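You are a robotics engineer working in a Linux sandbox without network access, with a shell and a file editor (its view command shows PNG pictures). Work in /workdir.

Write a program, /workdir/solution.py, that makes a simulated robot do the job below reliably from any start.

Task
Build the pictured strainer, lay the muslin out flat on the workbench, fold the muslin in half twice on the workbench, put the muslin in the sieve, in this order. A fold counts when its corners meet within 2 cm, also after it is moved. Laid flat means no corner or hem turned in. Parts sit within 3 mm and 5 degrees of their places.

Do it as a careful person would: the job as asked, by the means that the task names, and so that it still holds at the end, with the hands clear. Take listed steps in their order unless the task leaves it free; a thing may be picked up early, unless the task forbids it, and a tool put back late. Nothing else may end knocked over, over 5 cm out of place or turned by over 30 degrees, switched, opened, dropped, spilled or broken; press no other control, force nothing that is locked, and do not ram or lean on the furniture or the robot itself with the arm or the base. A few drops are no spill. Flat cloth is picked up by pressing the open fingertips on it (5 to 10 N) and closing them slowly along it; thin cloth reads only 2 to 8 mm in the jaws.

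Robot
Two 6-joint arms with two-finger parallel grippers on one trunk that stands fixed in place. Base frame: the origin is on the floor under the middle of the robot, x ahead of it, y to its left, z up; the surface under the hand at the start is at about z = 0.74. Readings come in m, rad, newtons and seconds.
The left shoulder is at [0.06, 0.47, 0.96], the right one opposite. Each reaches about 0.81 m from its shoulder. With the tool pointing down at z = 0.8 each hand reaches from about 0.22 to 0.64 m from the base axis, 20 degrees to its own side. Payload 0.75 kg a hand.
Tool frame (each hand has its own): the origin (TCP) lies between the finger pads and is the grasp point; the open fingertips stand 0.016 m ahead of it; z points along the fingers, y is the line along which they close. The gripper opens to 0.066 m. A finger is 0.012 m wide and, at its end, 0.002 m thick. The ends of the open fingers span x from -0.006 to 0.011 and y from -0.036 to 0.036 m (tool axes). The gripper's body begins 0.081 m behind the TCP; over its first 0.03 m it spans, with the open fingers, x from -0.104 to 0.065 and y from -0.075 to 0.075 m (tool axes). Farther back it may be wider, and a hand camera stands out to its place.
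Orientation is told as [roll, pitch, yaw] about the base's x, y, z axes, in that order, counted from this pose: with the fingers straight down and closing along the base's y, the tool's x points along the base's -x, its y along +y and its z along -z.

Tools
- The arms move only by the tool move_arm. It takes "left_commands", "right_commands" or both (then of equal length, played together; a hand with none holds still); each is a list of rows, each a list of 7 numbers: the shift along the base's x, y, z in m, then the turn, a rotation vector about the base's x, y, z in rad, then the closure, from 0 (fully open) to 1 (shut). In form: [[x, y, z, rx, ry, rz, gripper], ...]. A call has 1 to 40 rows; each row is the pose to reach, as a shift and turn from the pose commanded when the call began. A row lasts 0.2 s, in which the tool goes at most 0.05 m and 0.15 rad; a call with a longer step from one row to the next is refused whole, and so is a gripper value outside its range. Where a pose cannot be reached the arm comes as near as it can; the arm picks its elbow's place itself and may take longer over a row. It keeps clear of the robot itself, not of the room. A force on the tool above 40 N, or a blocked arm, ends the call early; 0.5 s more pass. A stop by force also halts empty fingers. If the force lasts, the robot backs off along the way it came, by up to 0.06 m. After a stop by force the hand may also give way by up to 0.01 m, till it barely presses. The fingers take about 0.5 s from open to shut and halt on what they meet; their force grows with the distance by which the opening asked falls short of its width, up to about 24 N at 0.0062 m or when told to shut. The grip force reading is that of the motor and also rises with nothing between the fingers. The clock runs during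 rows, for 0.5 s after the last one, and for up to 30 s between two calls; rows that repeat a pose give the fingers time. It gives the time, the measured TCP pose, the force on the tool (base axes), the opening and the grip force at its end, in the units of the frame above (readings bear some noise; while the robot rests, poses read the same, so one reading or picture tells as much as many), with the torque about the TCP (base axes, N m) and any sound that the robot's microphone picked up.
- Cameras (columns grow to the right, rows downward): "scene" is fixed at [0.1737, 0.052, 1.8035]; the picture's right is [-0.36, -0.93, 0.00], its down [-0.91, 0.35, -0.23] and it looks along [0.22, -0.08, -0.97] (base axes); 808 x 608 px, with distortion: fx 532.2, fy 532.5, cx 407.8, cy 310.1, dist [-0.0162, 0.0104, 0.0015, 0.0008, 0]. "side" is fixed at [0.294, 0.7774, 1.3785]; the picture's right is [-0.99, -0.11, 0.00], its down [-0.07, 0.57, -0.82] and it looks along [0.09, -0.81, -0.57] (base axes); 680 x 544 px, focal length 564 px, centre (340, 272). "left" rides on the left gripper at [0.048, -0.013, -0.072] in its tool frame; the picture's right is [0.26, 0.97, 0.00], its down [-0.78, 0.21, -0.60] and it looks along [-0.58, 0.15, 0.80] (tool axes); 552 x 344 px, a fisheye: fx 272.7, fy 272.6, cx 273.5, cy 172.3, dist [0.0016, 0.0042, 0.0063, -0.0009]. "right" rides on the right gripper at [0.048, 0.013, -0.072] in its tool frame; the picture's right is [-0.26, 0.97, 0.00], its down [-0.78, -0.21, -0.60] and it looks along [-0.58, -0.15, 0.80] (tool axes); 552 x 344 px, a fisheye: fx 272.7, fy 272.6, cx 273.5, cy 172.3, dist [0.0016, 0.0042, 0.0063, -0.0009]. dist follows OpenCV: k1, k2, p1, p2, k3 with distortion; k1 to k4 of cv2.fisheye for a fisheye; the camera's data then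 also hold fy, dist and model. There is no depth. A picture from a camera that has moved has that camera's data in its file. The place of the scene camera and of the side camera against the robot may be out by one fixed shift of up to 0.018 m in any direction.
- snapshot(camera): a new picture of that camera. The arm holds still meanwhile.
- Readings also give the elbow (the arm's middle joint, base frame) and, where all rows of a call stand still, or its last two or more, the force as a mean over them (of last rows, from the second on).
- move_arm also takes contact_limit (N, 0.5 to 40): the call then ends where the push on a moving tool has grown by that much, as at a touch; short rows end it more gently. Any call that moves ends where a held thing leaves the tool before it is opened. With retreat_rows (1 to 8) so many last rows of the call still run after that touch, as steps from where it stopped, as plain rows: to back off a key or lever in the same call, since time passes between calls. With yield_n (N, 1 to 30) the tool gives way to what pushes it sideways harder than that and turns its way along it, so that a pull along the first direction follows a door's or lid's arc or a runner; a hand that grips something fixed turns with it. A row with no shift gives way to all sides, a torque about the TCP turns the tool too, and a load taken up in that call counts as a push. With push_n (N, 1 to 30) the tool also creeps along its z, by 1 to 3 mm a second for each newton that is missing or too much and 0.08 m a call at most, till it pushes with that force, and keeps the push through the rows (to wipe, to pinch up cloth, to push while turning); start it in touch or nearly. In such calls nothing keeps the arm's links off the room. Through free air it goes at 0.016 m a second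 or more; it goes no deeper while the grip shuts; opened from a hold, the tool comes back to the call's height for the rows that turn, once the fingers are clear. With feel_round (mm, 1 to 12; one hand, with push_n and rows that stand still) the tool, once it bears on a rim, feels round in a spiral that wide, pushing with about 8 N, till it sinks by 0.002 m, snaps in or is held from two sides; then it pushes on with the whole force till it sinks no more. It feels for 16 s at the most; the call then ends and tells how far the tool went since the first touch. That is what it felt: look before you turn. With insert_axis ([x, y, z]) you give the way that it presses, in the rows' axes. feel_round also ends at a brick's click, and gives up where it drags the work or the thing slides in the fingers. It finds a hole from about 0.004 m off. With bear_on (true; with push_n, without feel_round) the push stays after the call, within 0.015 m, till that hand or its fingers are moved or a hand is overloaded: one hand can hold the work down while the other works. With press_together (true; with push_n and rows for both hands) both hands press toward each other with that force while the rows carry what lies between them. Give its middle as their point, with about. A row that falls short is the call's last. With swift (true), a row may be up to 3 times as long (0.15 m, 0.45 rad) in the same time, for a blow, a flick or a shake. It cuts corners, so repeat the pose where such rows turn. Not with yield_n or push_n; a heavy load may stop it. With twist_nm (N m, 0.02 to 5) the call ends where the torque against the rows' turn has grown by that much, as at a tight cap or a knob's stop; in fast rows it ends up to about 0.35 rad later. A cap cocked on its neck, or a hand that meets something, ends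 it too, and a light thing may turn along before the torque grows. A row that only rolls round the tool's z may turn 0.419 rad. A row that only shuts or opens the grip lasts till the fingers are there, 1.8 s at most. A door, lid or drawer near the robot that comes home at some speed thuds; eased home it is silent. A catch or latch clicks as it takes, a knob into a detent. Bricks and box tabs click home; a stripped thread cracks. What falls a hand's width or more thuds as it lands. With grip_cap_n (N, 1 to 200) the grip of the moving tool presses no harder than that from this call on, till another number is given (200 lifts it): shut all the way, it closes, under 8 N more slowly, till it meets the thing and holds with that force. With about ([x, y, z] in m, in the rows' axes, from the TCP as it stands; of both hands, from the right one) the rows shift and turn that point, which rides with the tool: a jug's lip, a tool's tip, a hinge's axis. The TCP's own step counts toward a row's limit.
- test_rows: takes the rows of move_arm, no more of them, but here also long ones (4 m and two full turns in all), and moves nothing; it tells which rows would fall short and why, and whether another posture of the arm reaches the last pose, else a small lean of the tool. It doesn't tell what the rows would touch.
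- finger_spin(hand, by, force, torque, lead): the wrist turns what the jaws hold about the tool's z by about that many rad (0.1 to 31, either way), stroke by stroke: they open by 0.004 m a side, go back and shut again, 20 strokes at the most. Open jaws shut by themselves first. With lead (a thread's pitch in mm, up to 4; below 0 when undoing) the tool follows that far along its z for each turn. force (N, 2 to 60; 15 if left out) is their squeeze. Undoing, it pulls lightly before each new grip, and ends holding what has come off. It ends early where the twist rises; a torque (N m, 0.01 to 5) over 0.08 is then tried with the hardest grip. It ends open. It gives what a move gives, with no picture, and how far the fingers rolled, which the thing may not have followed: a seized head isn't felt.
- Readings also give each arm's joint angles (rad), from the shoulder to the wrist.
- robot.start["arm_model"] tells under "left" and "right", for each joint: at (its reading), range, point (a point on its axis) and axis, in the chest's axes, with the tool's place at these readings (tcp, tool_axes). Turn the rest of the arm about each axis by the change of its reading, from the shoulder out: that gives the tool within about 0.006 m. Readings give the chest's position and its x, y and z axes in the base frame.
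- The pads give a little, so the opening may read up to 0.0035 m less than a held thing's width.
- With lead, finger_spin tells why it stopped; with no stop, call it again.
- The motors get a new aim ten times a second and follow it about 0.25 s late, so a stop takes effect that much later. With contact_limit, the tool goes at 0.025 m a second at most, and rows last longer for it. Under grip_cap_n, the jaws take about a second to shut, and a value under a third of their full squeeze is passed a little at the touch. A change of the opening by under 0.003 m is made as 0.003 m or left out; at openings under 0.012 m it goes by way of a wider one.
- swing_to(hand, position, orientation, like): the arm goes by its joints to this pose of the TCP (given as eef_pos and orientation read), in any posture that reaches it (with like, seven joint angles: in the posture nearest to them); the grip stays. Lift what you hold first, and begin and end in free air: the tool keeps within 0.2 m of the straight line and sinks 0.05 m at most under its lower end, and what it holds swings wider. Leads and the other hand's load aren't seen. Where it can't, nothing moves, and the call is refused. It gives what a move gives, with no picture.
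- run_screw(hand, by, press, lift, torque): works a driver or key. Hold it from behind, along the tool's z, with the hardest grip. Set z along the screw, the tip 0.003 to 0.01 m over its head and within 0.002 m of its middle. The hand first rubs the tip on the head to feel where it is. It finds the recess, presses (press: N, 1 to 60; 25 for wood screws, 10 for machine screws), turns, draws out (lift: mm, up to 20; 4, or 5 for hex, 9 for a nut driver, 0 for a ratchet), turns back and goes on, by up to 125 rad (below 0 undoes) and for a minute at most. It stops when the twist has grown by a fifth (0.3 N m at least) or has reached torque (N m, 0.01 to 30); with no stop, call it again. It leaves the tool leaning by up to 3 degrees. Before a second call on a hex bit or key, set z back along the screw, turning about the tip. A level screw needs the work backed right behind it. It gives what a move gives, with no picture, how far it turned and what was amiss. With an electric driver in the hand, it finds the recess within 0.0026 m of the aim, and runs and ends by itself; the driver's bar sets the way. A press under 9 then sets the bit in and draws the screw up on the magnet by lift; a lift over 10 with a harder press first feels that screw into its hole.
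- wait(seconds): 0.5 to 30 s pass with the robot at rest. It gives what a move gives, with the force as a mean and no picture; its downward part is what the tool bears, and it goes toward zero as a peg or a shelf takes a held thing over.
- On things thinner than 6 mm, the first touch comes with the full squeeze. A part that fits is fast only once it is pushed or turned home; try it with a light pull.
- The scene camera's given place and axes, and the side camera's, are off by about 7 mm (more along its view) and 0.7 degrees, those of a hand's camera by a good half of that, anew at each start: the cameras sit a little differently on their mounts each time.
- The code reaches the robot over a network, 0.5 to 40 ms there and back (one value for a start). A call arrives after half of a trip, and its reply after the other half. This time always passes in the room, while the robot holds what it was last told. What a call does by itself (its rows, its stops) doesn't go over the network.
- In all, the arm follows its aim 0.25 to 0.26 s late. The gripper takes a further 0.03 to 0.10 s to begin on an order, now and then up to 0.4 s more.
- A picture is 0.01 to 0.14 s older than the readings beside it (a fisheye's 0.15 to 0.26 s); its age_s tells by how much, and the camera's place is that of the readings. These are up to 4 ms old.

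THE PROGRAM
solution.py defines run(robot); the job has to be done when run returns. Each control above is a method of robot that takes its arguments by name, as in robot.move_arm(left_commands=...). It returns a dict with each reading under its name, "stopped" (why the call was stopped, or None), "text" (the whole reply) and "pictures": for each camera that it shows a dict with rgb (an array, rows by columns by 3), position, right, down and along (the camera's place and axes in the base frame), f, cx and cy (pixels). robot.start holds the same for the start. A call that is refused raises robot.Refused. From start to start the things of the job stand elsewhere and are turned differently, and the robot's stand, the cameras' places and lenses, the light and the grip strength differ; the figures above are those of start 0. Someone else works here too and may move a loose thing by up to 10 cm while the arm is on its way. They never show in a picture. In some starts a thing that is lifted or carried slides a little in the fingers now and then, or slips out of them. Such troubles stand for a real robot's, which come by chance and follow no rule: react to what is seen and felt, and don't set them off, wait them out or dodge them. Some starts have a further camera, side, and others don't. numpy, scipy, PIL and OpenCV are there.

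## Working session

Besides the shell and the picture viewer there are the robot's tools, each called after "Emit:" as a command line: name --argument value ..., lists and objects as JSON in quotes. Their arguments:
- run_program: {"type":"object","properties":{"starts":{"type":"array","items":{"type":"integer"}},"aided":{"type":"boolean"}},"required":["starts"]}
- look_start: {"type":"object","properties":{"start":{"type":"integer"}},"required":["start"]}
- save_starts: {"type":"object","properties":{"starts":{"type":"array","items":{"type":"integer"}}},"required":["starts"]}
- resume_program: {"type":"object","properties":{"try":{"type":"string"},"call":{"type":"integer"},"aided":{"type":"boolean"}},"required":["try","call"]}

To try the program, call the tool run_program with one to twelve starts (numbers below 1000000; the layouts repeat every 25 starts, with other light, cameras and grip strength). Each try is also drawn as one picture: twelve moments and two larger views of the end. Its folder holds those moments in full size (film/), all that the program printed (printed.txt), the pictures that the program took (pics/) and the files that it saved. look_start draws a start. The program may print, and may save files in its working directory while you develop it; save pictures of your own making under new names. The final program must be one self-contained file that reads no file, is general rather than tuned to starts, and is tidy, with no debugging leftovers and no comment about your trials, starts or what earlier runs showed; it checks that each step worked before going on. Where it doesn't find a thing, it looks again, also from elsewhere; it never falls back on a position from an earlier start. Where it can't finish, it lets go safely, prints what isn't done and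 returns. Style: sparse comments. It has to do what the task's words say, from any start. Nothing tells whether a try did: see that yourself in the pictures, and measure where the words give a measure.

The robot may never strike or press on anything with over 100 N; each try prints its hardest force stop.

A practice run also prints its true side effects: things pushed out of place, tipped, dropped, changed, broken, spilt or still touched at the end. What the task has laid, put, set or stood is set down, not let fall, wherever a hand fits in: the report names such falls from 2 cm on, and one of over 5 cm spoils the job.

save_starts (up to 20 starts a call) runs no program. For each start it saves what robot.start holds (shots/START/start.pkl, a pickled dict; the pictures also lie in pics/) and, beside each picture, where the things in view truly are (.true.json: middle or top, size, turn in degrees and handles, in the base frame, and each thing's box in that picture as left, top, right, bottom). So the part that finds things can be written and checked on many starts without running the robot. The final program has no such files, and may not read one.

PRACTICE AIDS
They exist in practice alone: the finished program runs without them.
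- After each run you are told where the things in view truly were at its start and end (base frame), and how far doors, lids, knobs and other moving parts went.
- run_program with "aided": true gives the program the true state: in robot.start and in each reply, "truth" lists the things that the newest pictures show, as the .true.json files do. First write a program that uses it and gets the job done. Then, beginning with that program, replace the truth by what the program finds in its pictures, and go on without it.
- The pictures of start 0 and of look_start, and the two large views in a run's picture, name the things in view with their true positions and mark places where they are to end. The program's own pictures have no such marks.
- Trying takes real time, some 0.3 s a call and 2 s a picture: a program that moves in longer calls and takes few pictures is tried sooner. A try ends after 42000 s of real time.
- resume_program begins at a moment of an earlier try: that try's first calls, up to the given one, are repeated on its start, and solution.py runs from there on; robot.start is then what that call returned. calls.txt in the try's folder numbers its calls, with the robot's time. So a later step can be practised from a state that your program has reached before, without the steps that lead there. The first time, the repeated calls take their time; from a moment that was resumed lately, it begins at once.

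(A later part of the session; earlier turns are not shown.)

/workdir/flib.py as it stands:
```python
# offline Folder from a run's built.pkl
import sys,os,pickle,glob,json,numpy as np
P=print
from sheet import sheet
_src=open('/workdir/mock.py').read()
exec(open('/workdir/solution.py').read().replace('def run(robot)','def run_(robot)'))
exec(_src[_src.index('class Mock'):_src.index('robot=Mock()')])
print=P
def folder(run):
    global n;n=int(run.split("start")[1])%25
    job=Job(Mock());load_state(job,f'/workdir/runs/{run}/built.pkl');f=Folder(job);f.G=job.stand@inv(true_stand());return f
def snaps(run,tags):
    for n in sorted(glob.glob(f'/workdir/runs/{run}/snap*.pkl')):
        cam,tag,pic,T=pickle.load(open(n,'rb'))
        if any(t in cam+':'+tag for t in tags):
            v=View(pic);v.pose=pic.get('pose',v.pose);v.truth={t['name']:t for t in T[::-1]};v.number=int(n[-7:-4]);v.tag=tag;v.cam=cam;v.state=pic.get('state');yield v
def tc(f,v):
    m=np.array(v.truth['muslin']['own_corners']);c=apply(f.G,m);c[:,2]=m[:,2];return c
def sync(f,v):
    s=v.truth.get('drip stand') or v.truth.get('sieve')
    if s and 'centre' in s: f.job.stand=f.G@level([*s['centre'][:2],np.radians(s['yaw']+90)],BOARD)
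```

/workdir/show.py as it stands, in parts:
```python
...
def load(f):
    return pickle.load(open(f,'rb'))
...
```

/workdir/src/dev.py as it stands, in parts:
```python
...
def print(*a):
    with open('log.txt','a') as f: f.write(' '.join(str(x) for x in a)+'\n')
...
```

Emit:
run_program --starts '[25,26,28,29,31,32,33,34,38,40,41,46]' --aided true

```text
start 25: the program ran to its end; ended at 468 s after 398 calls; force stops 0; side effects: none; picture: runs/067_start25/film.png
truly, at the start (base frame, m): bamboo leg middle [0.314, 0.178, 0.81], turned 91.0 degrees; bamboo leg middle [0.315, 0.118, 0.81], turned 91.0 degrees; bamboo leg middle [0.317, 0.058, 0.81], turned 91.0 degrees; bamboo leg middle [0.318, -0.002, 0.81], turned 91.0 degrees; sieve middle [0.529, 0.282, 0.772], turned -100.0 degrees; muslin middle [0.435, -0.242, 0.758], its own corners [[0.53, -0.269, 0.742], [0.497, -0.192, 0.741], [0.368, -0.155, 0.742], [0.414, -0.341, 0.741]], 26% lying open; workbench top [0.593, -0.23, 0.74], turned 91.0 degrees; sieve top [0.529, 0.282, 0.772], turned 80.0 degrees; parts board middle [0.44, 0.151, 0.75], turned -89.0 degrees; drip stand middle [0.478, 0.032, 0.771], turned -89.0 degrees; basket middle [0.384, -0.605, 0.765], turned -89.0 degrees
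truly, at the end (base frame, m): bamboo leg middle [0.621, 0.158, 0.816], turned 150.0 degrees; bamboo leg middle [0.445, 0.169, 0.816], turned 91.0 degrees; bamboo leg middle [0.435, -0.006, 0.816], turned 75.0 degrees; bamboo leg middle [0.61, -0.017, 0.816], turned 64.0 degrees; sieve middle [0.528, 0.075, 0.883], turned -93.0 degrees; muslin middle [0.553, 0.074, 0.889], its own corners [[0.48, 0.128, 0.89], [0.482, 0.124, 0.884], [0.476, 0.124, 0.89], [0.478, 0.125, 0.89]], 25% lying open; workbench top [0.593, -0.23, 0.74], turned 91.0 degrees; sieve top [0.528, 0.075, 0.883], turned 87.0 degrees; basket middle [0.384, -0.605, 0.765], turned -89.0 degrees; folded yellow t-shirt middle [0.437, 0.602, 0.769], turned -87.0 degrees; folded yellow t-shirt middle [0.454, 0.608, 0.749], turned -90.0 degrees
truly, parts that move: yellow key slides from 0 (shut) to 2 (open) mm: -0 at the start, -0 to -0 on the way, -0 at the end

start 26: the program ran to its end; ended at 533 s after 376 calls; force stops 0; side effects: none; picture: runs/067_start26/film.png
truly, at the start (base frame, m): bamboo leg middle [0.395, 0.148, 0.81], turned 85.0 degrees; bamboo leg middle [0.391, 0.088, 0.81], turned 85.0 degrees; bamboo leg middle [0.386, 0.028, 0.81], turned 85.0 degrees; bamboo leg middle [0.381, -0.032, 0.81], turned 85.0 degrees; sieve middle [0.58, 0.251, 0.772], turned -92.0 degrees; muslin middle [0.426, -0.311, 0.761], its own corners [[0.517, -0.313, 0.748], [0.454, -0.26, 0.741], [0.347, -0.268, 0.742], [0.426, -0.421, 0.747]], 22% lying open; workbench top [0.63, -0.288, 0.74], turned 85.0 degrees; sieve top [0.58, 0.251, 0.772], turned 88.0 degrees; drip stand middle [0.543, -0.015, 0.771], turned -95.0 degrees; parts board middle [0.518, 0.108, 0.75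], turned -95.0 degrees; basket middle [0.382, -0.639, 0.765], turned -95.0 degrees; steel platter middle [0.556, -0.653, 0.752], turned -95.0 degrees
truly, at the end (base frame, m): bamboo leg middle [0.693, 0.119, 0.816], turned 134.0 degrees; bamboo leg middle [0.518, 0.136, 0.816], turned 88.0 degrees; bamboo leg middle [0.501, -0.039, 0.816], turned 67.0 degrees; sieve middle [0.598, 0.039, 0.883], turned -96.0 degrees; muslin middle [0.617, 0.034, 0.888], its own corners [[0.544, 0.1, 0.884], [0.55, 0.113, 0.891], [0.548, 0.093, 0.889], [0.586, 0.086, 0.895]], 30% lying open; workbench top [0.63, -0.288, 0.74], turned 85.0 degrees; sieve top [0.598, 0.039, 0.883], turned 84.0 degrees; basket middle [0.382, -0.639, 0.765], turned -95.0 degrees
truly, parts that move: yellow key slides from 0 (shut) to 2 (open) mm: -0 at the start, -0 to -0 on the way, -0 at the end

start 28: the program ran to its end; ended at 444 s after 322 calls; force stops 1, the hardest at 40 N; side effects: none; picture: runs/067_start28/film.png
truly, at the start (base frame, m): bamboo leg middle [0.389, 0.159, 0.81], turned 90.0 degrees; bamboo leg middle [0.389, 0.099, 0.81], turned 90.0 degrees; bamboo leg middle [0.39, 0.039, 0.81], turned 90.0 degrees; bamboo leg middle [0.39, -0.021, 0.81], turned 90.0 degrees; sieve middle [0.617, 0.281, 0.772], turned -86.0 degrees; muslin middle [0.439, -0.29, 0.76], its own corners [[0.523, -0.286, 0.746], [0.464, -0.236, 0.741], [0.362, -0.235, 0.741], [0.435, -0.39, 0.741]], 22% lying open; workbench top [0.66, -0.255, 0.74], turned 90.0 degrees; sieve top [0.617, 0.281, 0.772], turned 94.0 degrees; parts board middle [0.514, 0.13, 0.75], turned -90.0 degrees; drip stand middle [0.55, 0.01, 0.771], turned -90.0 degrees
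truly, at the end (base frame, m): bamboo leg middle [0.683, 0.158, 0.816], turned 144.0 degrees; bamboo leg middle [0.507, 0.152, 0.816], turned 95.0 degrees; bamboo leg middle [0.513, -0.024, 0.816], turned 78.0 degrees; sieve middle [0.599, 0.068, 0.883], turned -88.0 degrees; muslin middle [0.624, 0.07, 0.887], its own corners [[0.553, 0.117, 0.89], [0.555, 0.131, 0.884], [0.556, 0.13, 0.893], [0.57, 0.139, 0.885]], 26% lying open; workbench top [0.66, -0.255, 0.74], turned 90.0 degrees; sieve top [0.599, 0.068, 0.883], turned 92.0 degrees; basket middle [0.442, -0.626, 0.765], turned -90.0 degrees; parts board middle [0.514, 0.13, 0.75], turned -90.0 degrees; steel platter middle [0.617, -0.625, 0.752], turned -90.0 degrees; drip stand middle [0.598, 0.067, 0.771], turned -88.0 degrees; small balance middle [0.555, -0.84, 0.772], turned -90.0 degrees; yellow key middle [0.477, -0.89, 0.773], slid to -0.0 (shut 0.0, open 0.002)
truly, parts that move: yellow key slides from 0 (shut) to 2 (open) mm: -0 at the start, -0 to -0 on the way, -0 at the end

start 29: the program ran to its end; ended at 411 s after 314 calls; force stops 0; side effects: none; picture: runs/067_start29/film.png
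truly, at the start (base frame, m): bamboo leg middle [0.324, 0.265, 0.81], turned 93.0 degrees; bamboo leg middle [0.327, 0.205, 0.81], turned 93.0 degrees; bamboo leg middle [0.33, 0.145, 0.81], turned 93.0 degrees; bamboo leg middle [0.333, 0.086, 0.81], turned 93.0 degrees; sieve middle [0.48, 0.363, 0.772], turned -87.0 degrees; muslin middle [0.525, -0.177, 0.761], its own corners [[0.617, -0.199, 0.753], [0.577, -0.119, 0.74], [0.462, -0.1, 0.741], [0.528, -0.247, 0.741]], 23% lying open; workbench top [0.613, -0.136, 0.74], turned 93.0 degrees; sieve top [0.48, 0.363, 0.772], turned 93.0 degrees; drip stand middle [0.491, 0.123, 0.771], turned -87.0 degrees; parts board middle [0.451, 0.241, 0.75], turned -87.0 degrees
truly, at the end (base frame, m): bamboo leg middle [0.579, 0.043, 0.816], turned 143.0 degrees; bamboo leg middle [0.401, 0.217, 0.816], turned 104.0 degrees; bamboo leg middle [0.403, 0.041, 0.816], turned 83.0 degrees; sieve middle [0.49, 0.13, 0.883], turned -89.0 degrees; muslin middle [0.5, 0.134, 0.887], its own corners [[0.433, 0.186, 0.894], [0.433, 0.196, 0.884], [0.427, 0.194, 0.889], [0.436, 0.2, 0.892]], 26% lying open; workbench top [0.613, -0.136, 0.74], turned 93.0 degrees; sieve top [0.49, 0.13, 0.883], turned 91.0 degrees; basket middle [0.412, -0.516, 0.765], turned -87.0 degrees; parts board middle [0.451, 0.241, 0.75], turned -87.0 degrees; steel platter middle [0.587, -0.508, 0.752], turned -87.0 degrees; drip stand middle [0.49, 0.13, 0.771], turned -89.0 degrees; small balance middle [0.534, -0.726, 0.772], turned -87.0 degrees; yellow key middle [0.459, -0.779, 0.773], slid to -0.0 (shut 0.0, open 0.002)
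truly, parts that move: yellow key slides from 0 (shut) to 2 (open) mm: -0 at the start, -0 to -0 on the way, -0 at the end

start 31: the program ran to its end; ended at 660 s after 447 calls; force stops 1, the hardest at 41 N; side effects: none; picture: runs/067_start31/film.png
truly, at the start (base frame, m): bamboo leg middle [0.317, 0.139, 0.81], turned 94.0 degrees; bamboo leg middle [0.321, 0.079, 0.81], turned 94.0 degrees; bamboo leg middle [0.325, 0.02, 0.81], turned 94.0 degrees; bamboo leg middle [0.328, -0.04, 0.81], turned 94.0 degrees; sieve middle [0.471, 0.239, 0.772], turned -86.0 degrees; muslin middle [0.464, -0.278, 0.761], its own corners [[0.551, -0.231, 0.747], [0.47, -0.208, 0.741], [0.379, -0.236, 0.746], [0.506, -0.35, 0.741]], 20% lying open; workbench top [0.612, -0.258, 0.74], turned 94.0 degrees; sieve top [0.471, 0.239, 0.772], turned 94.0 degrees; parts board middle [0.444, 0.117, 0.75], turned -86.0 degrees; drip stand middle [0.486, 0.0, 0.771], turned -86.0 degrees
truly, at the end (base frame, m): bamboo leg middle [0.612, 0.143, 0.816], turned 158.0 degrees; bamboo leg middle [0.436, 0.132, 0.816], turned 99.0 degrees; bamboo leg middle [0.447, -0.044, 0.816], turned 82.0 degrees; sieve middle [0.53, 0.05, 0.883], turned -87.0 degrees; muslin middle [0.537, 0.038, 0.895], its own corners [[0.489, 0.127, 0.899], [0.583, -0.005, 0.919], [0.469, 0.115, 0.884], [0.472, 0.112, 0.894]], 26% lying open; workbench top [0.612, -0.258, 0.74], turned 94.0 degrees; sieve top [0.53, 0.05, 0.883], turned 93.0 degrees; basket middle [0.417, -0.641, 0.765], turned -86.0 degrees; parts board middle [0.443, 0.116, 0.75], turned -86.0 degrees; steel platter middle [0.591, -0.63, 0.752], turned -86.0 degrees; drip stand middle [0.53, 0.049, 0.771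], turned -86.0 degrees; small balance middle [0.542, -0.848, 0.772], turned -86.0 degrees; yellow key middle [0.467, -0.903, 0.773], slid to -0.0 (shut 0.0, open 0.002)
truly, parts that move: yellow key slides from 0 (shut) to 2 (open) mm: -0 at the start, -0 to -0 on the way, -0 at the end

start 32: the program ran to its end; ended at 547 s after 385 calls; force stops 0; side effects: none; picture: runs/067_start32/film.png
truly, at the start (base frame, m): bamboo leg middle [0.333, 0.177, 0.81], turned 92.0 degrees; bamboo leg middle [0.335, 0.117, 0.81], turned 92.0 degrees; bamboo leg middle [0.338, 0.057, 0.81], turned 92.0 degrees; bamboo leg middle [0.341, -0.003, 0.81], turned 92.0 degrees; sieve middle [0.527, 0.3, 0.772], turned -179.0 degrees; muslin middle [0.421, -0.257, 0.759], its own corners [[0.503, -0.301, 0.753], [0.475, -0.23, 0.741], [0.354, -0.194, 0.743], [0.378, -0.354, 0.741]], 24% lying open; workbench top [0.62, -0.226, 0.74], turned 92.0 degrees; sieve top [0.527, 0.3, 0.772], turned 1.0 degrees; parts board middle [0.459, 0.152, 0.75], turned -88.0 degrees; drip stand middle [0.499, 0.034, 0.771], turned -88.0 degrees
truly, at the end (base frame, m): bamboo leg middle [0.455, 0.173, 0.816], turned 97.0 degrees; bamboo leg middle [0.459, -0.003, 0.816], turned 82.0 degrees; bamboo leg middle [0.635, 0.001, 0.816], turned 39.0 degrees; sieve middle [0.545, 0.086, 0.883], turned -178.0 degrees; muslin middle [0.556, 0.081, 0.886], its own corners [[0.483, 0.136, 0.884], [0.484, 0.14, 0.886], [0.487, 0.139, 0.886], [0.493, 0.139, 0.895]], 26% lying open; workbench top [0.62, -0.226, 0.74], turned 92.0 degrees; sieve top [0.545, 0.086, 0.883], turned 92.0 degrees; basket middle [0.417, -0.605, 0.765], turned -88.0 degrees; parts board middle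 [0.459, 0.152, 0.75], turned -88.0 degrees; steel platter middle [0.592, -0.598, 0.752], turned -88.0 degrees; drip stand middle [0.545, 0.087, 0.771], turned -89.0 degrees; small balance middle [0.538, -0.815, 0.772], turned -88.0 degrees; yellow key middle [0.462, -0.869, 0.773], slid to -0.0 (shut 0.0, open 0.002)
truly, parts that move: yellow key slides from 0 (shut) to 2 (open) mm: -0 at the start, -0 to -0 on the way, -0 at the end; brown mailer right front ear turns from 90 (shut) to 0 (open) degrees: -0 at the start, -0 to -0 on the way, -0 at the end; brown mailer front wall turns from 90 (shut) to 0 (open) degrees: 0 at the start, 0 to 0 on the way, 0 at the end

start 33: the program ran to its end; ended at 544 s after 402 calls; force stops 0; side effects: none; picture: runs/067_start33/film.png
truly, at the start (base frame, m): bamboo leg middle [0.353, 0.195, 0.81], turned 87.0 degrees; bamboo leg middle [0.35, 0.135, 0.81], turned 87.0 degrees; bamboo leg middle [0.347, 0.075, 0.81], turned 87.0 degrees; bamboo leg middle [0.344, 0.015, 0.81], turned 87.0 degrees; sieve middle [0.571, 0.295, 0.772], turned -1.0 degrees; muslin middle [0.395, -0.225, 0.758], its own corners [[0.486, -0.234, 0.744], [0.445, -0.159, 0.741], [0.325, -0.15, 0.741], [0.392, -0.32, 0.741]], 24% lying open; workbench top [0.6, -0.234, 0.74], turned 87.0 degrees; sieve top [0.571, 0.295, 0.772], turned 179.0 degrees; parts board middle [0.477, 0.158, 0.75], turned -93.0 degrees; drip stand middle [0.505, 0.036, 0.771], turned -93.0 degrees
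truly, at the end (base frame, m): bamboo leg middle [0.476, 0.185, 0.816], turned 90.0 degrees; bamboo leg middle [0.461, 0.009, 0.816], turned 73.0 degrees; bamboo leg middle [0.637, -0.006, 0.816], turned 62.0 degrees; sieve middle [0.557, 0.09, 0.883], turned -5.0 degrees; muslin middle [0.581, 0.06, 0.9], its own corners [[0.646, -0.031, 0.865], [0.524, 0.15, 0.896], [0.528, 0.151, 0.898], [0.548, 0.154, 0.889]], 26% lying open; workbench top [0.6, -0.234, 0.74], turned 87.0 degrees; sieve top [0.557, 0.09, 0.883], turned 85.0 degrees; basket middle [0.361, -0.592, 0.765], turned -93.0 degrees; folded yellow t-shirt middle [0.51, 0.608, 0.769], turned -92.0 degrees
truly, parts that move: yellow key slides from 0 (shut) to 2 (open) mm: -0 at the start, -0 to -0 on the way, -0 at the end

start 34: the program ran to its end; ended at 631 s after 396 calls; force stops 0; side effects: none; picture: runs/067_start34/film.png
truly, at the start (base frame, m): bamboo leg middle [0.329, 0.134, 0.81], turned 85.0 degrees; bamboo leg middle [0.324, 0.074, 0.81], turned 85.0 degrees; bamboo leg middle [0.318, 0.014, 0.81], turned 85.0 degrees; bamboo leg middle [0.313, -0.046, 0.81], turned 85.0 degrees; sieve middle [0.579, 0.204, 0.772], turned -97.0 degrees; muslin middle [0.324, -0.352, 0.758], its own corners [[0.412, -0.332, 0.745], [0.351, -0.282, 0.741], [0.24, -0.344, 0.743], [0.33, -0.441, 0.74]], 21% lying open; workbench top [0.559, -0.304, 0.74], turned 85.0 degrees; sieve top [0.579, 0.204, 0.772], turned 83.0 degrees; drip stand middle [0.475, -0.031, 0.771], turned -95.0 degrees; parts board middle [0.451, 0.092, 0.75], turned -95.0 degrees; basket middle [0.306, -0.653, 0.765], turned -95.0 degrees; steel platter middle [0.481, -0.669, 0.752], turned -95.0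 degrees
truly, at the end (base frame, m): bamboo leg middle [0.449, 0.123, 0.816], turned 87.0 degrees; bamboo leg middle [0.434, -0.052, 0.816], turned 67.0 degrees; bamboo leg middle [0.609, -0.068, 0.816], turned 60.0 degrees; sieve middle [0.53, 0.028, 0.883], turned -95.0 degrees; muslin middle [0.357, -0.289, 0.742], its own corners [[0.198, -0.404, 0.744], [0.285, -0.168, 0.741], [0.501, -0.167, 0.745], [0.466, -0.428, 0.75]], 89% lying open; workbench top [0.559, -0.304, 0.74], turned 85.0 degrees; sieve top [0.53, 0.028, 0.883], turned 85.0 degrees; basket middle [0.306, -0.653, 0.765], turned -95.0 degrees; folded yellow t-shirt middle [0.501, 0.54, 0.769], turned -94.0 degrees; steel platter middle [0.481, -0.669, 0.752], turned -95.0 degrees; folded yellow t-shirt middle [0.519, 0.544, 0.749], turned -97.0 degrees

start 38: the program ran to its end; ended at 623 s after 696 calls; force stops 0; side effects: none; picture: runs/067_start38/film.png
truly, at the start (base frame, m): bamboo leg middle [0.296, 0.266, 0.81], turned 97.0 degrees; bamboo leg middle [0.303, 0.206, 0.81], turned 97.0 degrees; bamboo leg middle [0.31, 0.147, 0.81], turned 97.0 degrees; bamboo leg middle [0.317, 0.087, 0.81], turned 97.0 degrees; sieve middle [0.535, 0.38, 0.772], turned 8.0 degrees; muslin middle [0.517, -0.193, 0.76], its own corners [[0.613, -0.18, 0.748], [0.549, -0.131, 0.741], [0.449, -0.156, 0.741], [0.525, -0.291, 0.741]], 21% lying open; workbench top [0.611, -0.116, 0.74], turned 97.0 degrees; sieve top [0.535, 0.38, 0.772], turned -172.0 degrees; drip stand middle [0.472, 0.135, 0.771], turned -83.0 degrees; parts board middle [0.424, 0.25, 0.75], turned -83.0 degrees; leaflet middle [0.817, 0.154, 0.873], turned -83.0 degrees
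truly, at the end (base frame, m): bamboo leg middle [0.493, 0.55, 0.75], turned -99.0 degrees; bamboo leg middle [0.379, 0.514, 0.816], turned 134.0 degrees; bamboo leg middle [0.198, 0.342, 0.816], turned 105.0 degrees; bamboo leg middle [0.31, 0.139, 0.77], turned -173.0 degrees; sieve middle [0.533, 0.386, 0.772], turned 9.0 degrees; muslin middle [0.517, -0.193, 0.76], its own corners [[0.613, -0.18, 0.748], [0.549, -0.131, 0.741], [0.449, -0.156, 0.741], [0.525, -0.291, 0.741]], 21% lying open; workbench top [0.611, -0.116, 0.74], turned 97.0 degrees; sieve top [0.533, 0.386, 0.772], turned -171.0 degrees; drip stand middle [0.288, 0.428, 0.771], turned -2.0 degrees; folded yellow t-shirt middle [0.382, 0.703, 0.769], turned -83.0 degrees; basket middle [0.435, -0.508, 0.765], turned -83.0 degrees; folded yellow t-shirt middle [0.398, 0.707, 0.749], turned -85.0 degrees

start 40: the program ran to its end; ended at 655 s after 438 calls; force stops 0; side effects: none; picture: runs/067_start40/film.png
truly, at the start (base frame, m): bamboo leg middle [0.337, 0.137, 0.81], turned 93.0 degrees; bamboo leg middle [0.34, 0.077, 0.81], turned 93.0 degrees; bamboo leg middle [0.343, 0.018, 0.81], turned 93.0 degrees; bamboo leg middle [0.345, -0.042, 0.81], turned 93.0 degrees; sieve middle [0.522, 0.253, 0.772], turned 98.0 degrees; muslin middle [0.522, -0.311, 0.764], its own corners [[0.613, -0.333, 0.741], [0.562, -0.274, 0.741], [0.469, -0.23, 0.785], [0.526, -0.384, 0.741]], 23% lying open; workbench top [0.624, -0.265, 0.74], turned 93.0 degrees; sieve top [0.522, 0.253, 0.772], turned -82.0 degrees; parts board middle [0.463, 0.113, 0.75], turned -87.0 degrees; drip stand middle [0.504, -0.005, 0.771], turned -87.0 degrees
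truly, at the end (base frame, m): bamboo leg middle [0.631, 0.144, 0.816], turned 158.0 degrees; bamboo leg middle [0.455, 0.148, 0.816], turned 82.0 degrees; bamboo leg middle [0.45, -0.028, 0.816], turned 66.0 degrees; bamboo leg middle [0.626, -0.032, 0.816], turned 66.0 degrees; sieve middle [0.541, 0.057, 0.883], turned 89.0 degrees; muslin middle [0.356, -0.272, 0.749], its own corners [[0.496, -0.243, 0.755], [0.35, -0.395, 0.744], [0.416, -0.322, 0.742], [0.319, -0.165, 0.769]], 46% lying open; workbench top [0.624, -0.265, 0.74], turned 93.0 degrees; sieve top [0.541, 0.057, 0.883], turned 89.0 degrees; folded yellow t-shirt middle [0.452, 0.564, 0.769], turned -86.0 degrees; basket middle [0.422, -0.645, 0.765], turned -87.0 degrees; folded yellow t-shirt middle [0.469, 0.57, 0.749], turned -89.0 degrees
truly, parts that move: yellow key slides from 0 (shut) to 2 (open) mm: -0 at the start, -0 to -0 on the way, -0 at the end

start 41: the program ran to its end; ended at 456 s after 341 calls; force stops 1, the hardest at 40 N; side effects: none; picture: runs/067_start41/film.png
truly, at the start (base frame, m): bamboo leg middle [0.328, 0.351, 0.81], turned 93.0 degrees; bamboo leg middle [0.33, 0.291, 0.81], turned 93.0 degrees; bamboo leg middle [0.333, 0.231, 0.81], turned 93.0 degrees; bamboo leg middle [0.336, 0.171, 0.81], turned 93.0 degrees; sieve middle [0.512, 0.465, 0.772], turned -10.0 degrees; muslin middle [0.499, -0.123, 0.759], its own corners [[0.584, -0.092, 0.748], [0.516, -0.046, 0.741], [0.424, -0.097, 0.773], [0.525, -0.211, 0.74]], 21% lying open; workbench top [0.615, -0.052, 0.74], turned 93.0 degrees; sieve top [0.512, 0.465, 0.772], turned 170.0 degrees; drip stand middle [0.494, 0.208, 0.771], turned -87.0 degrees; parts board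 middle [0.454, 0.326, 0.75], turned -87.0 degrees; leaflet middle [0.778, 0.183, 0.873], turned -90.0 degrees; basket middle [0.412, -0.431, 0.765], turned -87.0 degrees
truly, at the end (base frame, m): bamboo leg middle [0.583, 0.128, 0.816], turned 140.0 degrees; bamboo leg middle [0.401, 0.297, 0.816], turned 100.0 degrees; bamboo leg middle [0.407, 0.121, 0.816], turned 90.0 degrees; bamboo leg middle [0.577, 0.304, 0.816], turned 120.0 degrees; sieve middle [0.492, 0.213, 0.883], turned 2.0 degrees; muslin middle [0.505, 0.21, 0.887], its own corners [[0.436, 0.251, 0.894], [0.44, 0.28, 0.889], [0.436, 0.274, 0.889], [0.447, 0.268, 0.893]], 27% lying open; workbench top [0.615, -0.052, 0.74], turned 93.0 degrees; sieve top [0.492, 0.213, 0.883], turned 92.0 degrees; basket middle [0.412, -0.431, 0.765], turned -87.0 degrees; parts board middle [0.454, 0.326, 0.75], turned -87.0 degrees; steel platter middle [0.587, -0.424, 0.752], turned -87.0 degrees; drip stand middle [0.492, 0.213, 0.771], turned -88.0 degrees; small balance middle [0.533, -0.641, 0.772], turned -87.0 degrees; yellow key middle [0.458, -0.695, 0.773], slid to -0.0 (shut 0.0, open 0.002)
truly, parts that move: yellow key slides from 0 (shut) to 2 (open) mm: -0 at the start, -0 to -0 on the way, -0 at the end

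start 46: the program ran to its end; ended at 472 s after 440 calls; force stops 0; side effects: none; picture: runs/067_start46/film.png
truly, at the start (base frame, m): bamboo leg middle [0.302, 0.255, 0.81], turned 93.0 degrees; bamboo leg middle [0.305, 0.195, 0.81], turned 93.0 degrees; bamboo leg middle [0.308, 0.135, 0.81], turned 93.0 degrees; bamboo leg middle [0.311, 0.075, 0.81], turned 93.0 degrees; sieve middle [0.5, 0.386, 0.772], turned 174.0 degrees; muslin middle [0.452, -0.169, 0.762], its own corners [[0.538, -0.221, 0.745], [0.503, -0.106, 0.741], [0.405, -0.084, 0.743], [0.436, -0.254, 0.741]], 22% lying open; workbench top [0.591, -0.147, 0.74], turned 93.0 degrees; sieve top [0.5, 0.386, 0.772], turned -6.0 degrees; drip stand middle [0.469, 0.113, 0.771], turned -87.0 degrees; parts board middle [0.428, 0.231, 0.75], turned -87.0 degrees; basket middle [0.39, -0.527, 0.765], turned -87.0 degrees
truly, at the end (base frame, m): bamboo leg middle [0.561, 0.024, 0.816], turned 150.0 degrees; bamboo leg middle [0.379, 0.194, 0.816], turned 99.0 degrees; bamboo leg middle [0.385, 0.018, 0.816], turned 82.0 degrees; sieve middle [0.47, 0.108, 0.883], turned -178.0 degrees; muslin middle [0.492, 0.094, 0.887], its own corners [[0.419, 0.14, 0.89], [0.429, 0.157, 0.885], [0.42, 0.154, 0.888], [0.426, 0.16, 0.89]], 26% lying open; workbench top [0.591, -0.147, 0.74], turned 93.0 degrees; sieve top [0.47, 0.108, 0.883], turned 92.0 degrees; basket middle [0.39, -0.527, 0.765], turned -87.0 degrees; parts board middle [0.428, 0.231, 0.75], turned -87.0 degrees; steel platter middle [0.565, -0.518, 0.752], turned -87.0 degrees; drip stand middle [0.47, 0.109, 0.771], turned -88.0 degrees; small balance middle [0.513, -0.736, 0.772], turned -87.0 degrees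; yellow key middle [0.437, -0.79, 0.773], slid to -0.0 (shut 0.0, open 0.002)
truly, parts that move: yellow key slides from 0 (shut) to 2 (open) mm: -0 at the start, -0 to -0 on the way, -0 at the end
```

```bash
cd /workdir; cp -r src src_v13; cat > eg.sh <<'E'
#!/bin/bash
# endgame summary
cd /workdir
for d in runs/$1_start*; do echo -n "== ${d##*start}: "; grep -E "^built|RAW1|FOLD2|END|half|shade|scooped|FAIL|behind|sieve|Not" $d/log.txt | tr -s ' ' | sed -E 's/ home.*//; s/\[ /[/g; s/np.(float|int)64//g; s/^(FOLD2|END) [0-9]+ \[[^]]*\]/\1/' | cut -c1-110 | tr '\n' ';'; echo; done
E
chmod +x eg.sh; ./eg.sh 067; cut -c1-150 runs/067_start38/build.txt | tr -s ' ' | head -50
```

```text
== 25: built 237; half [1 3] lead [6 32] w -35 off [6 5 10 -5] # 102; half [6 1] lead [-3 21] w -29 off [6 5 9 -3] # 103; half [4 0] lead [-2 13] w -17 off [5 5 8 -3] # 104;RAW1 359 L [-9 -2] R [2 12] z [1 11 6 1] # 111; left behind 0.0 0.51; shade 1 323 # 121; shade 0 120 # 122;FOLD2 [-10 1] [-6 1] [-2 6] z [1 5 5 4] gap 10 11 # 123; scooped 3.5 [-5 1 -13] [6 1 -12] [3 0 -15] [4 -3 -23] # 129; left behind 0.0 1.0;END [-6 0] [-4 1] [-2 4] z [144 150 150 150] gap 6 8 # 135; in sieve ((1.03), (75));FAIL Failure('the muslin does not lie folded in the sieve') [('run', 2686), ('work', 2500)];Not done: putting it in the sieve (the muslin does not lie folded in the sieve).;
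== 26: built 241; half [5 4] lead [-4 -24] w 18 off [2 10 -4 7] # 111; half [1 1] lead [25 2] w 23 off [7 4 -1 4] # 112; half [2 1] lead [-1 -8] w 10 off [3 5 -1 4] # 113;RAW1 431 L [7 0] R [-25 28] z [1 16 3 3] # 120; left behind 0.01 0.0; shade 404 295 # 130; shade 85 241 # 131;FOLD2 [5 5] [3 -7] [40 -4] z [1 12 11 15] gap 41 43 # 132; scooped 2.5 [4 6 -29] [-4 3 -39] [4 4 -25] [-31 3 -25] # 138; left behind 0.0 0.72;END [5 13] [4 -7] [43 -11] z [144 151 149 155] gap 45 46 # 144; in sieve ((1.2), (0));FAIL Failure('the muslin does not lie folded in the sieve') [('run', 2686), ('work', 2500)];Not done: putting it in the sieve (the muslin does not lie folded in the sieve).;
== 28: built 225; half [13 0] lead [4 -2] w -13 off [11 8 11 3] # 97;RAW1 340 L [-1 -6] R [12 8] z [1 14 14 1] # 104; left behind 0.0 1.0; shade 113 0 # 114; shade 0 0 # 115;FOLD2 [-2 -1] [9 9] [-5 -10] z [1 9 5 11] gap 24 24 # 116; scooped 2.7 [-16 -2 -28] [-17 -3 -30] [-30 2 -36] [-10 -5 -22] # 122; left behind 0.0 0.86;END [1 -1] [15 8] [-2 -14] z [144 153 145 150] gap 28 28 # 128; in sieve ((1.06), (0));
== 29: built 236; half [2 0] lead [15 11] w -6 off [3 4 1 -3] # 103;RAW1 324 L [5 1] R [7 -2] z [1 4 3 1] # 110; left behind 0.01 0.05; shade 0 13 # 120; shade 0 0 # 121;FOLD2 [-11 -1] [-2 8] [-4 -6] z [1 5 11 13] gap 14 15 # 122; scooped 6.8 [-1 6 -34] [11 -1 -34] [2 1 -45] [5 -1 -33] # 127; left behind 0.04 0.97;END [-6 -2] [3 4] [0 -10] z [144 149 152 154] gap 14 14 # 133; in sieve ((1.06), (0));
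== 31: built 257; half [4 2] lead [-10 -15] w 2 off [-3 7 -9 2] # 119; half [3 2] lead [8 2] w -1 off [-4 7 -8 1] # 120;RAW1 486 L [11 -6] R [5 -7] z [3 5 3 1] # 127; left behind 0.01 0.99; shade 745 1027 # 137; shade 601 235 # 138; shade 620 34 # 139; shade 551 19 # 140;FOLD2 [0 -6] [10 12] [23 -52] z [1 7 8 5] gap 66 66 # 141; scooped 5.5 [5 10 -39] [7 4 -38] [-5 4 -55] [-5 -3 6] # 146; left behind 0.08 0.5;END [3 -3] [21 11] [105 -128] z [144 154 159 179] gap 166 169 # 152; in sieve ((1.09), (0));
== 32: built 234; half [0 2] lead [16 22] w -1 off [3 0 9 -2] # 108;RAW1 430 L [7 -2] R [-8 4] z [1 2 13 1] # 115; left behind 0.0 0.11; shade 0 488 # 125; shade 0 0 # 126;FOLD2 [2 1] [4 2] [11 -1] z [1 3 7 14] gap 11 17 # 127; scooped 3.0 [12 -2 -20] [11 -2 -26] [7 -4 -27] [1 -6 -27] # 132; left behind 0.0 1.0;END [1 4] [4 3] [10 3] z [144 146 146 155] gap 10 15 # 138; in sieve ((1.05), (0));
== 33: built 259; half [0 5] lead [-22 -23] w -13 off [-15 -4 5 -3] # 108; half [0 0] lead [-8 12] w -21 off [3 2 4 -2] # 109; half [0 0] lead [-2 3] w -6 off [3 1 4 -2] # 110;RAW1 367 L [0 -2] R [10 3] z [1 8 12 1] # 117; left behind 0.04 0.41; shade 447 1559 # 127; shade 195 983 # 128; shade 273 674 # 129; shade 249 680 # 130;FOLD2 [-1 0] [16 6] [10 -78] z [1 6 1 11] gap 84 84 # 131; scooped 1.9 [-4 -1 -26] [-5 -5 -28] [-22 -2 -34] [-4 -38 31] # 136; left behind 0.0 0.64;END [4 1] [24 5] [132 -174] z [156 158 149 125] gap 218 220 # 142; in sieve ((0.97), (320));FAIL Failure('the muslin does not lie folded in the sieve') [('run', 2686), ('work', 2500)];Not done: putting it in the sieve (the muslin does not lie folded in the sieve).;
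== 34: built 221;FAIL Failure('time') [('run', 2686), ('work', 2488), ('flatten', 2216), ('dev_state', 2608)];Not done: laying the muslin out flat, folding it in half twice, putting it in the sieve (time).;
== 38: FAIL Failure('a leg does not go into its socket') [('run', 2686), ('work', 1753), ('legs', 1601), ('plant_leg';Not done: building the strainer, laying the muslin out flat, folding it in half twice, putting it in the sieve;
== 40: built 250;FAIL Failure('time') [('run', 2686), ('work', 2488), ('flatten', 2216), ('dev_state', 2608)];Not done: laying the muslin out flat, folding it in half twice, putting it in the sieve (time).;
== 41: built 209; half [21 0] lead [-25 -13] w -14 off [22 -13 8 -4] # 105; half [27 0] lead [-10 2] w -10 off [22 -12 8 -4] # 106; half [29 0] lead [-5 3] w -7 off [23 -12 7 -3] # 107; half [29 0] lead [-4 2] w -3 off [21 -11 6 -5] # 108; half [35 0] lead [10 4] w 3 off [21 -12 7 -3] # 109;RAW1 370 L [-1 2] R [14 7] z [8 11 10 1] # 116; left behind 0.0 0.66; shade 45 94 # 126; shade 0 72 # 127;FOLD2 [-5 -3] [4 -11] [-9 -23] z [6 7 13 11] gap 24 25 # 128; scooped 3.9 [-8 3 -36] [0 1 -33] [-12 -2 -25] [3 -1 -14] # 133; left behind 0.04 0.49;END [-4 -6] [7 -12] [-5 -29] z [149 149 153 154] gap 29 30 # 139; in sieve ((1.13), (0));
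== 46: built 210; half [41 0] lead [23 14] w 10 off [13 -3 4 -7] # 94; half [0 0] lead [-8 12] w -12 off [12 0 4 -5] # 95; half [7 0] lead [10 5] w 8 off [13 -2 4 -5] # 96;RAW1 318 L [0 -6] R [0 10] z [2 2 20 1] # 103; left behind 0.04 0.37; shade 3 0 # 113; shade 0 0 # 114;FOLD2 [-15 -1] [-5 7] [-13 -9] z [3 4 1 7] gap 19 20 # 115; scooped 1.8 [-14 1 -19] [4 -1 -15] [-6 1 -30] [3 -2 -10] # 121; left behind 1.0 0.0; scooped 2.4 [-6 0 -16] [7 -1 -13] [1 -2 -27] [7 -2 -7] # 128; left behind 0.0 1.0;END [-9 -3] [-3 3] [-11 -17] z [145 148 150 150] gap 21 21 # 134; in sieve ((1.09), (0));
corner (1, -1) left 0.46 53.2 0.4238152440710205
 leg seen 0.54 [ 1.2186 -7.4791 -3.3608]
 leg seen 0.87 [ 1.558 -0.5731 -1.3218]
 socket 21 0.68 0.78 [-1.6764 2.9161 -0.3003]
 hover 22 0.91 0.9 off [-0.5481 0.2162 44.8744] held [20.8553 0.7589 46.9601] tilt [-0.6983 0.7921] ('TRUE', array([-1.6, -0.6, 44.5]), 0)
 hover 23 0.9 0.88 off [ 1.2914 0.3166 31.4269] held [20.9821 0.7055 46.9109] tilt [-0.1969 -0.0594] ('TRUE', array([ 0.4, -0.9, 30.5]), 0)
 hover 24 0.93 0.88 off [ 0.1468 0.557 29.6204] held [20.9965 0.7045 46.9046] tilt [0.0843 0.1386] ('TRUE', array([-0.5, 0.2, 28.5]), 1)
 probe [ 0.8431 -0.6839 14.3093]
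 felt [ 1.7014 -2.2806 1.6506]
 planted 0.8 [-3.3699 1.1445 -0.1643] [ 1.1928 -0.3598] 0.0
corner (1, 1) left 0.1 82.7 0.19833631766212384
 leg seen 0.93 [-2.0321 1.8191 0.2146]
 leg seen 0.81 [ 1.0951 -1.0665 -0.1041]
 socket 30 0.78 0.96 [ 0.49 -1.7732 -0.275 ]
 hover 31 0.86 0.83 off [ 0.5579 2.0549 40.342 ] held [ 9.6729 2.1523 48.1692] tilt [ 1.7213 -3.3776] ('TRUE', array([ 2.9, -2.5, 38.5]), 5)
 hover 32 0.78 0.82 off [ 0.2808 -0.7211 32.7384] held [10.0468 1.9048 45.1752] tilt [-2.9106 -0.107 ] ('TRUE', array([ 2. , -1.4, 28.5]), 1)
 hover 33 0.81 0.92 off [-0.3481 -0.6995 28.6437] held [ 9.947 2.0562 45.8713] tilt [-0.1701 -0.0249] ('TRUE', array([ 4. , -1.6, 24.5]), 3)
 probe [ 1.5104 -1.0392 22.4145]
 felt [ 1.6123 -0.3717 20.6738]
 socket 36 0.25 0.39 [-0.9754 -5.4073 0.1231]
relocate 0.215625 0.8409090909090909 [-217.501 514.1799] [-0.2526 1.3316]
 socket 39 0.28 0.38 [-6.3511 -9.373 -0.1087]
relocate 0.25625 0.8333333333333334 [-225.229 484.8893] [-0.2538 1.3143]
 socket 42 0.2 0.28 [ -6.5132 -12.6447 0.0475]
relocate 0.20625 0.8257575757575758 [-213.7486 437.1899] [-0.2894 1.3387]
 socket 45 0.1 0.15 [ 6.0284 -10.7007 0.0197]
relocate 0.909375 0.7196969696969697 [0. 0.] [-0.2849 1.0554]
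 socket 48 0.71 0.89 [-2.8752 -2.7832 -0.3862]
 hover 49 0.88 0.69 off [-8.3419 -2.0585 33.6266] held [19.7654 0.9371 49.8963] tilt [3.9532 3.9771] ('TRUE', array([ 1. , -171. , 33.5]), 6)
 hover 50 0.93 0.71 off [-3.3107 0.7068 27.4728] held [19.7108 1.0319 50.6825] tilt [-0.0156 -0.1265] ('TRUE', array([ 1.2, -175. , 28.5]), 1)
 hover 51 0.94 0.72 off [ 0.7415 0.4832 30.7797] held [19.7562 1.081 50.6711] tilt [ 0.0743 -0.1706] ('TRUE', array([ 2.4, -178.9, 31.5]), 1)
 hover 52 0.93 0.84 off [ 0.9292 1.3106 31.6096] held [19.7375 1.0704 50.6727] tilt [-0.1309 -0.1311] ('TRUE', array([ 2.4, -178.9, 32.5]), 0)
 hover 53 0.96 0.81 off [ 0.52 -0.2321 30.7591] held [19.7233 1.108 50.6764] tilt [-0.289 0.0587] ('TRUE', array([ 1.4, -178. , 31.5]), 0)
 probe [ 0.5481 -0.0761 13.7995]
 felt [4.2552 1.7241 4.2367]
 planted 0.88 [-1.8222 -0.9014 1.2841] [0.1774 0.1771] 0.0
corner (-1, -1) left 0.1 159.2 2.0152164597836277
 leg seen 0.86 [ 0.2538 -3.0706 -0.0601]
 leg seen 0.94 [ 0.4857 -0.0182 -1.4009]
 socket 59 0.42 0.46 [-1.3988 2.9435 -1.4972]
 hover 60 0.93 0.0 off [-0.5985 1.4044 39.7986] held [ 8.3162 0.0552 49.9915] tilt [0.0112 0.7924] ('TRUE', array([175.2, -0. , -0.5]), 0)
 hover 61 0.94 0.0 off [ 1.0234 -0.001 31.1444] held [ 8.2159 0.1769 49.9681] tilt [ 0.0605 -0.0523] ('TRUE', array([175.2, -0. , -0.5]), 0)
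 hover 62 0.94 0.0 off [ 1.045 1.0624 30.929 ] held [ 8.3514 0.1351 49.994 ] tilt [ 0.0975 -0.2342] ('TRUE', array([175.2, -0. , -0.5]), 0)
 hover 63 0.93 0.0 off [ 0.0034 -0.5063 33.0698] held [ 8.2843 0.1485 50.0184] tilt [-0.0121 0.2719] ('TRUE', array([175.2, -0. , -0.5]), 0)
 probe [ 0.0034 -0.5063 33.0698]
 felt [ 3.4743 -3.0641 22.8203]
 felt [ 1.9756 -1.2419 22.7087]
 socket 67 0.53 0.58 [ 3.1574 -1.592 -1.4028]
 hover 68 0.96 0.04 off [-0.1421 -1.1808 38.6594] held [ 8.0984 0.2875 50.0269] tilt [-0.4661 -0.1449] ('TRUE', array([175.2, -0. , -0.5]), 0)
 hover 69 0.97 0.0 off [-0.5027 1.0021 30.2358] held [ 8.1874 0.2473 50.0212] tilt [0.4483 0.0287] ('TRUE', array([175.2, -0. , -0.5]), 0)
```

View /workdir/runs/067_start38/film.png

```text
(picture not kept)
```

```bash
cd /workdir && python3 - <<'E'
import pickle,numpy as np,cv2
ims=[]
for n in (30,31,33,34,35,36):
    name,tag,p,T=pickle.load(open(f'runs/067_start38/snap{n:03d}.pkl','rb'))
    print(n,name,tag,p['state']['left']['pose'][:3,3].round(4),p['state']['left']['width'],[(t['name'][:4],t['centre'],t['tilt']) for t in T if t['name'] in('drip stand','bamboo leg') and t['centre'][0]>.4 and t['centre'][1]>.1])
    ims.append(p['rgb'][::-1,::-1])
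cv2.imwrite('v/a.png',cv2.resize(np.vstack([np.hstack(ims[:3]),np.hstack(ims[3:])])[...,::-1],None,fx=.8,fy=.8))
E
grep -n "SOCKET_TOP\|^LEG\|^BOARD\|^SIEVE" src/parts.py | head -5; grep -h "felt\|probe" runs/06[3-7]_*/build.txt | tr -d '[]' | awk '{ if ($1=="probe") {if (l!="") print l; l="p" int($4)} else l=l " " int($4)} END{print l}' | awk 'NF>2 || $2>6' | tr '\n' ';'
```

```text
30 left survey_socket [0.5556 0.2694 0.8521] 0.0189 [('bamb', [0.563, 0.261, 0.864], 6), ('drip', [0.47, 0.137, 0.771], 0)]
31 left align_leg [0.5439 0.239  0.843 ] 0.0186 [('bamb', [0.551, 0.231, 0.855], 5), ('drip', [0.47, 0.137, 0.771], 0)]
33 left align_leg [0.5447 0.2393 0.8292] 0.0186 [('bamb', [0.552, 0.232, 0.841], 3), ('drip', [0.47, 0.137, 0.771], 0)]
34 left sink_leg [0.5459 0.24   0.8165] 0.0186 [('bamb', [0.553, 0.233, 0.828], 4), ('drip', [0.471, 0.137, 0.771], 0)]
35 left survey_socket [0.5425 0.2406 0.8309] 0.0189 [('bamb', [0.55, 0.234, 0.842], 4), ('drip', [0.47, 0.136, 0.78], 4)]
36 left survey_socket [0.5575 0.2678 0.848 ] 0.0192 [('bamb', [0.561, 0.261, 0.859], 6), ('drip', [0.499, 0.157, 0.788], 8)]
3:BOARD = BENCH + 0.008
4:SOCKET, SOCKET_TOP = 0.0884, 0.0293
6:LEG, LEG_BODY, LEG_RADIUS = 0.125, 0.1073, 0.01
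7:SIEVE, SIEVE_TALL, SIEVE_WALL, MESH = 0.1052, 0.048, 0.009, 0.024
21:    hole, ring = circle([SOCKET, SOCKET, SOCKET_TOP], 0.0105, RISE), circle([SOCKET, SOCKET, SOCKET_TOP], 0.0168, RISE)
p20 10 0;p23 11 0;p14 7 4;p13 25;p21 8 1;p14 11 1;p22 16 6 0;p16 7 6;p20 6 -1;p16 11 3;p20 6 0;p21 12 0;p21 11 6 12;p21 9 1;p17 10 0;p12 8 5;p18 11 6 5;p21 12 -1;p23 23;p19 16 3;p19 6 1;p24 13 1;p16 10 3;p15 9 -1;p17 12 0;p22 9 4;p23 8 3;p12 25;p15 10 0;p22 20;p33 22 22;p26 15 15;p33 23 23;p35 27 27;p34 26 26;p37 29 28;p36 29 29;p30 22 22;p36 27 28;p36 27 26;p15 7 11;p19 9 -2;p17 6 0;
```

View /workdir/v/a.png

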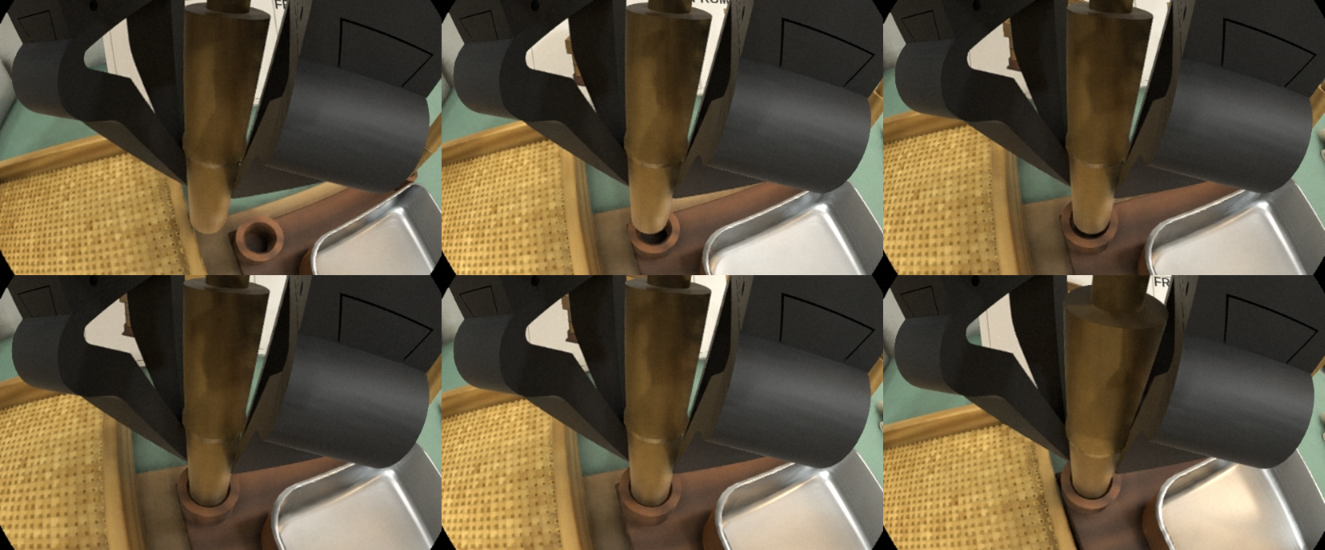

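```bash
cd /workdir && python3 zt.py 5 0.5 067_start31:packet 067_start26:130 067_start33:packet 067_start26:131 067_start28:packet 067_start41:packet 067_start25:121 067_start46:packet 067_start32:packet 067_start29:120; grep -h -E "HELD2|RAW2" runs/067_start{25,26,28,29,31,32,33,41,46}/log.txt | tr -s ' ' | sed -E 's/ [0-9]+ \[[^]]*\]//; s/gap.*//' | paste - -; grep -h "pinch B" runs/067_start{25,26,28,29,31,32,33,41,46}/log.txt | tr -s ' ' | tr '\n' ';'
```

```text
HELD2 [-7 0] [ -1 -21] [ 34 -87] z [ 1 9 34 41] 	RAW2 [-7 1] [-6 -2] [-3 1] z [1 6 7 8] 
HELD2 [6 0] [ 4 -22] [ 46 -55] z [ 1 16 36 21] 	RAW2 [6 1] [ 5 -9] [44 -9] z [ 1 16 18 22] 
HELD2 [-1 -3] [ 15 -63] [ 13 -73] z [ 1 14 38 35] 	RAW2 [-1 -3] [9 3] [ 0 -13] z [ 1 13 9 16] 
HELD2 [-5 -1] [ 18 -64] [ 28 -88] z [ 1 7 42 9] 	RAW2 [-7 -1] [3 4] [ 2 -9] z [ 1 6 25 24] 
HELD2 [10 -6] [ 17 -50] [ 31 -65] z [ 3 5 38 6] 	RAW2 [10 -7] [10 7] [ 31 -66] z [ 3 4 20 7] 
HELD2 [ 6 -2] [ 10 -44] [ 29 -60] z [ 1 2 39 34] 	RAW2 [ 5 -2] [ 4 -1] [15 0] z [ 1 2 14 20] 
HELD2 [ 0 -1] [ 18 -51] [ 23 -78] z [ 1 8 41 24] 	RAW2 [ 0 -2] [16 5] [ 15 -82] z [ 1 9 8 13] 
HELD2 [-1 2] [ 8 -21] [ -7 -23] z [ 9 11 29 27] 	RAW2 [0 2] [ 7 -12] [ -8 -17] z [ 8 11 14 14] 
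HELD2 [-4 -4] [11 -4] [-10 -22] z [ 4 5 29 26] 	RAW2 [-6 -5] [-6 5] [-12 -14] z [ 4 2 10 18] 
 pinch B0 r2.2 t54 s0 # 114; pinch B0 r2.2 t24 s0 # 123; pinch B0 r2.0 t39 s0 # 107; pinch B0 r2.0 t46 s0 # 113; pinch B0 r1.9 t46 s0 # 130; pinch B0 r5.2 t46 s0 # 118; pinch B0 r2.2 t44 s0 # 120; pinch B0 r9.3 t42 s0 # 119; pinch B0 r2.1 t58 s0 # 106;
```

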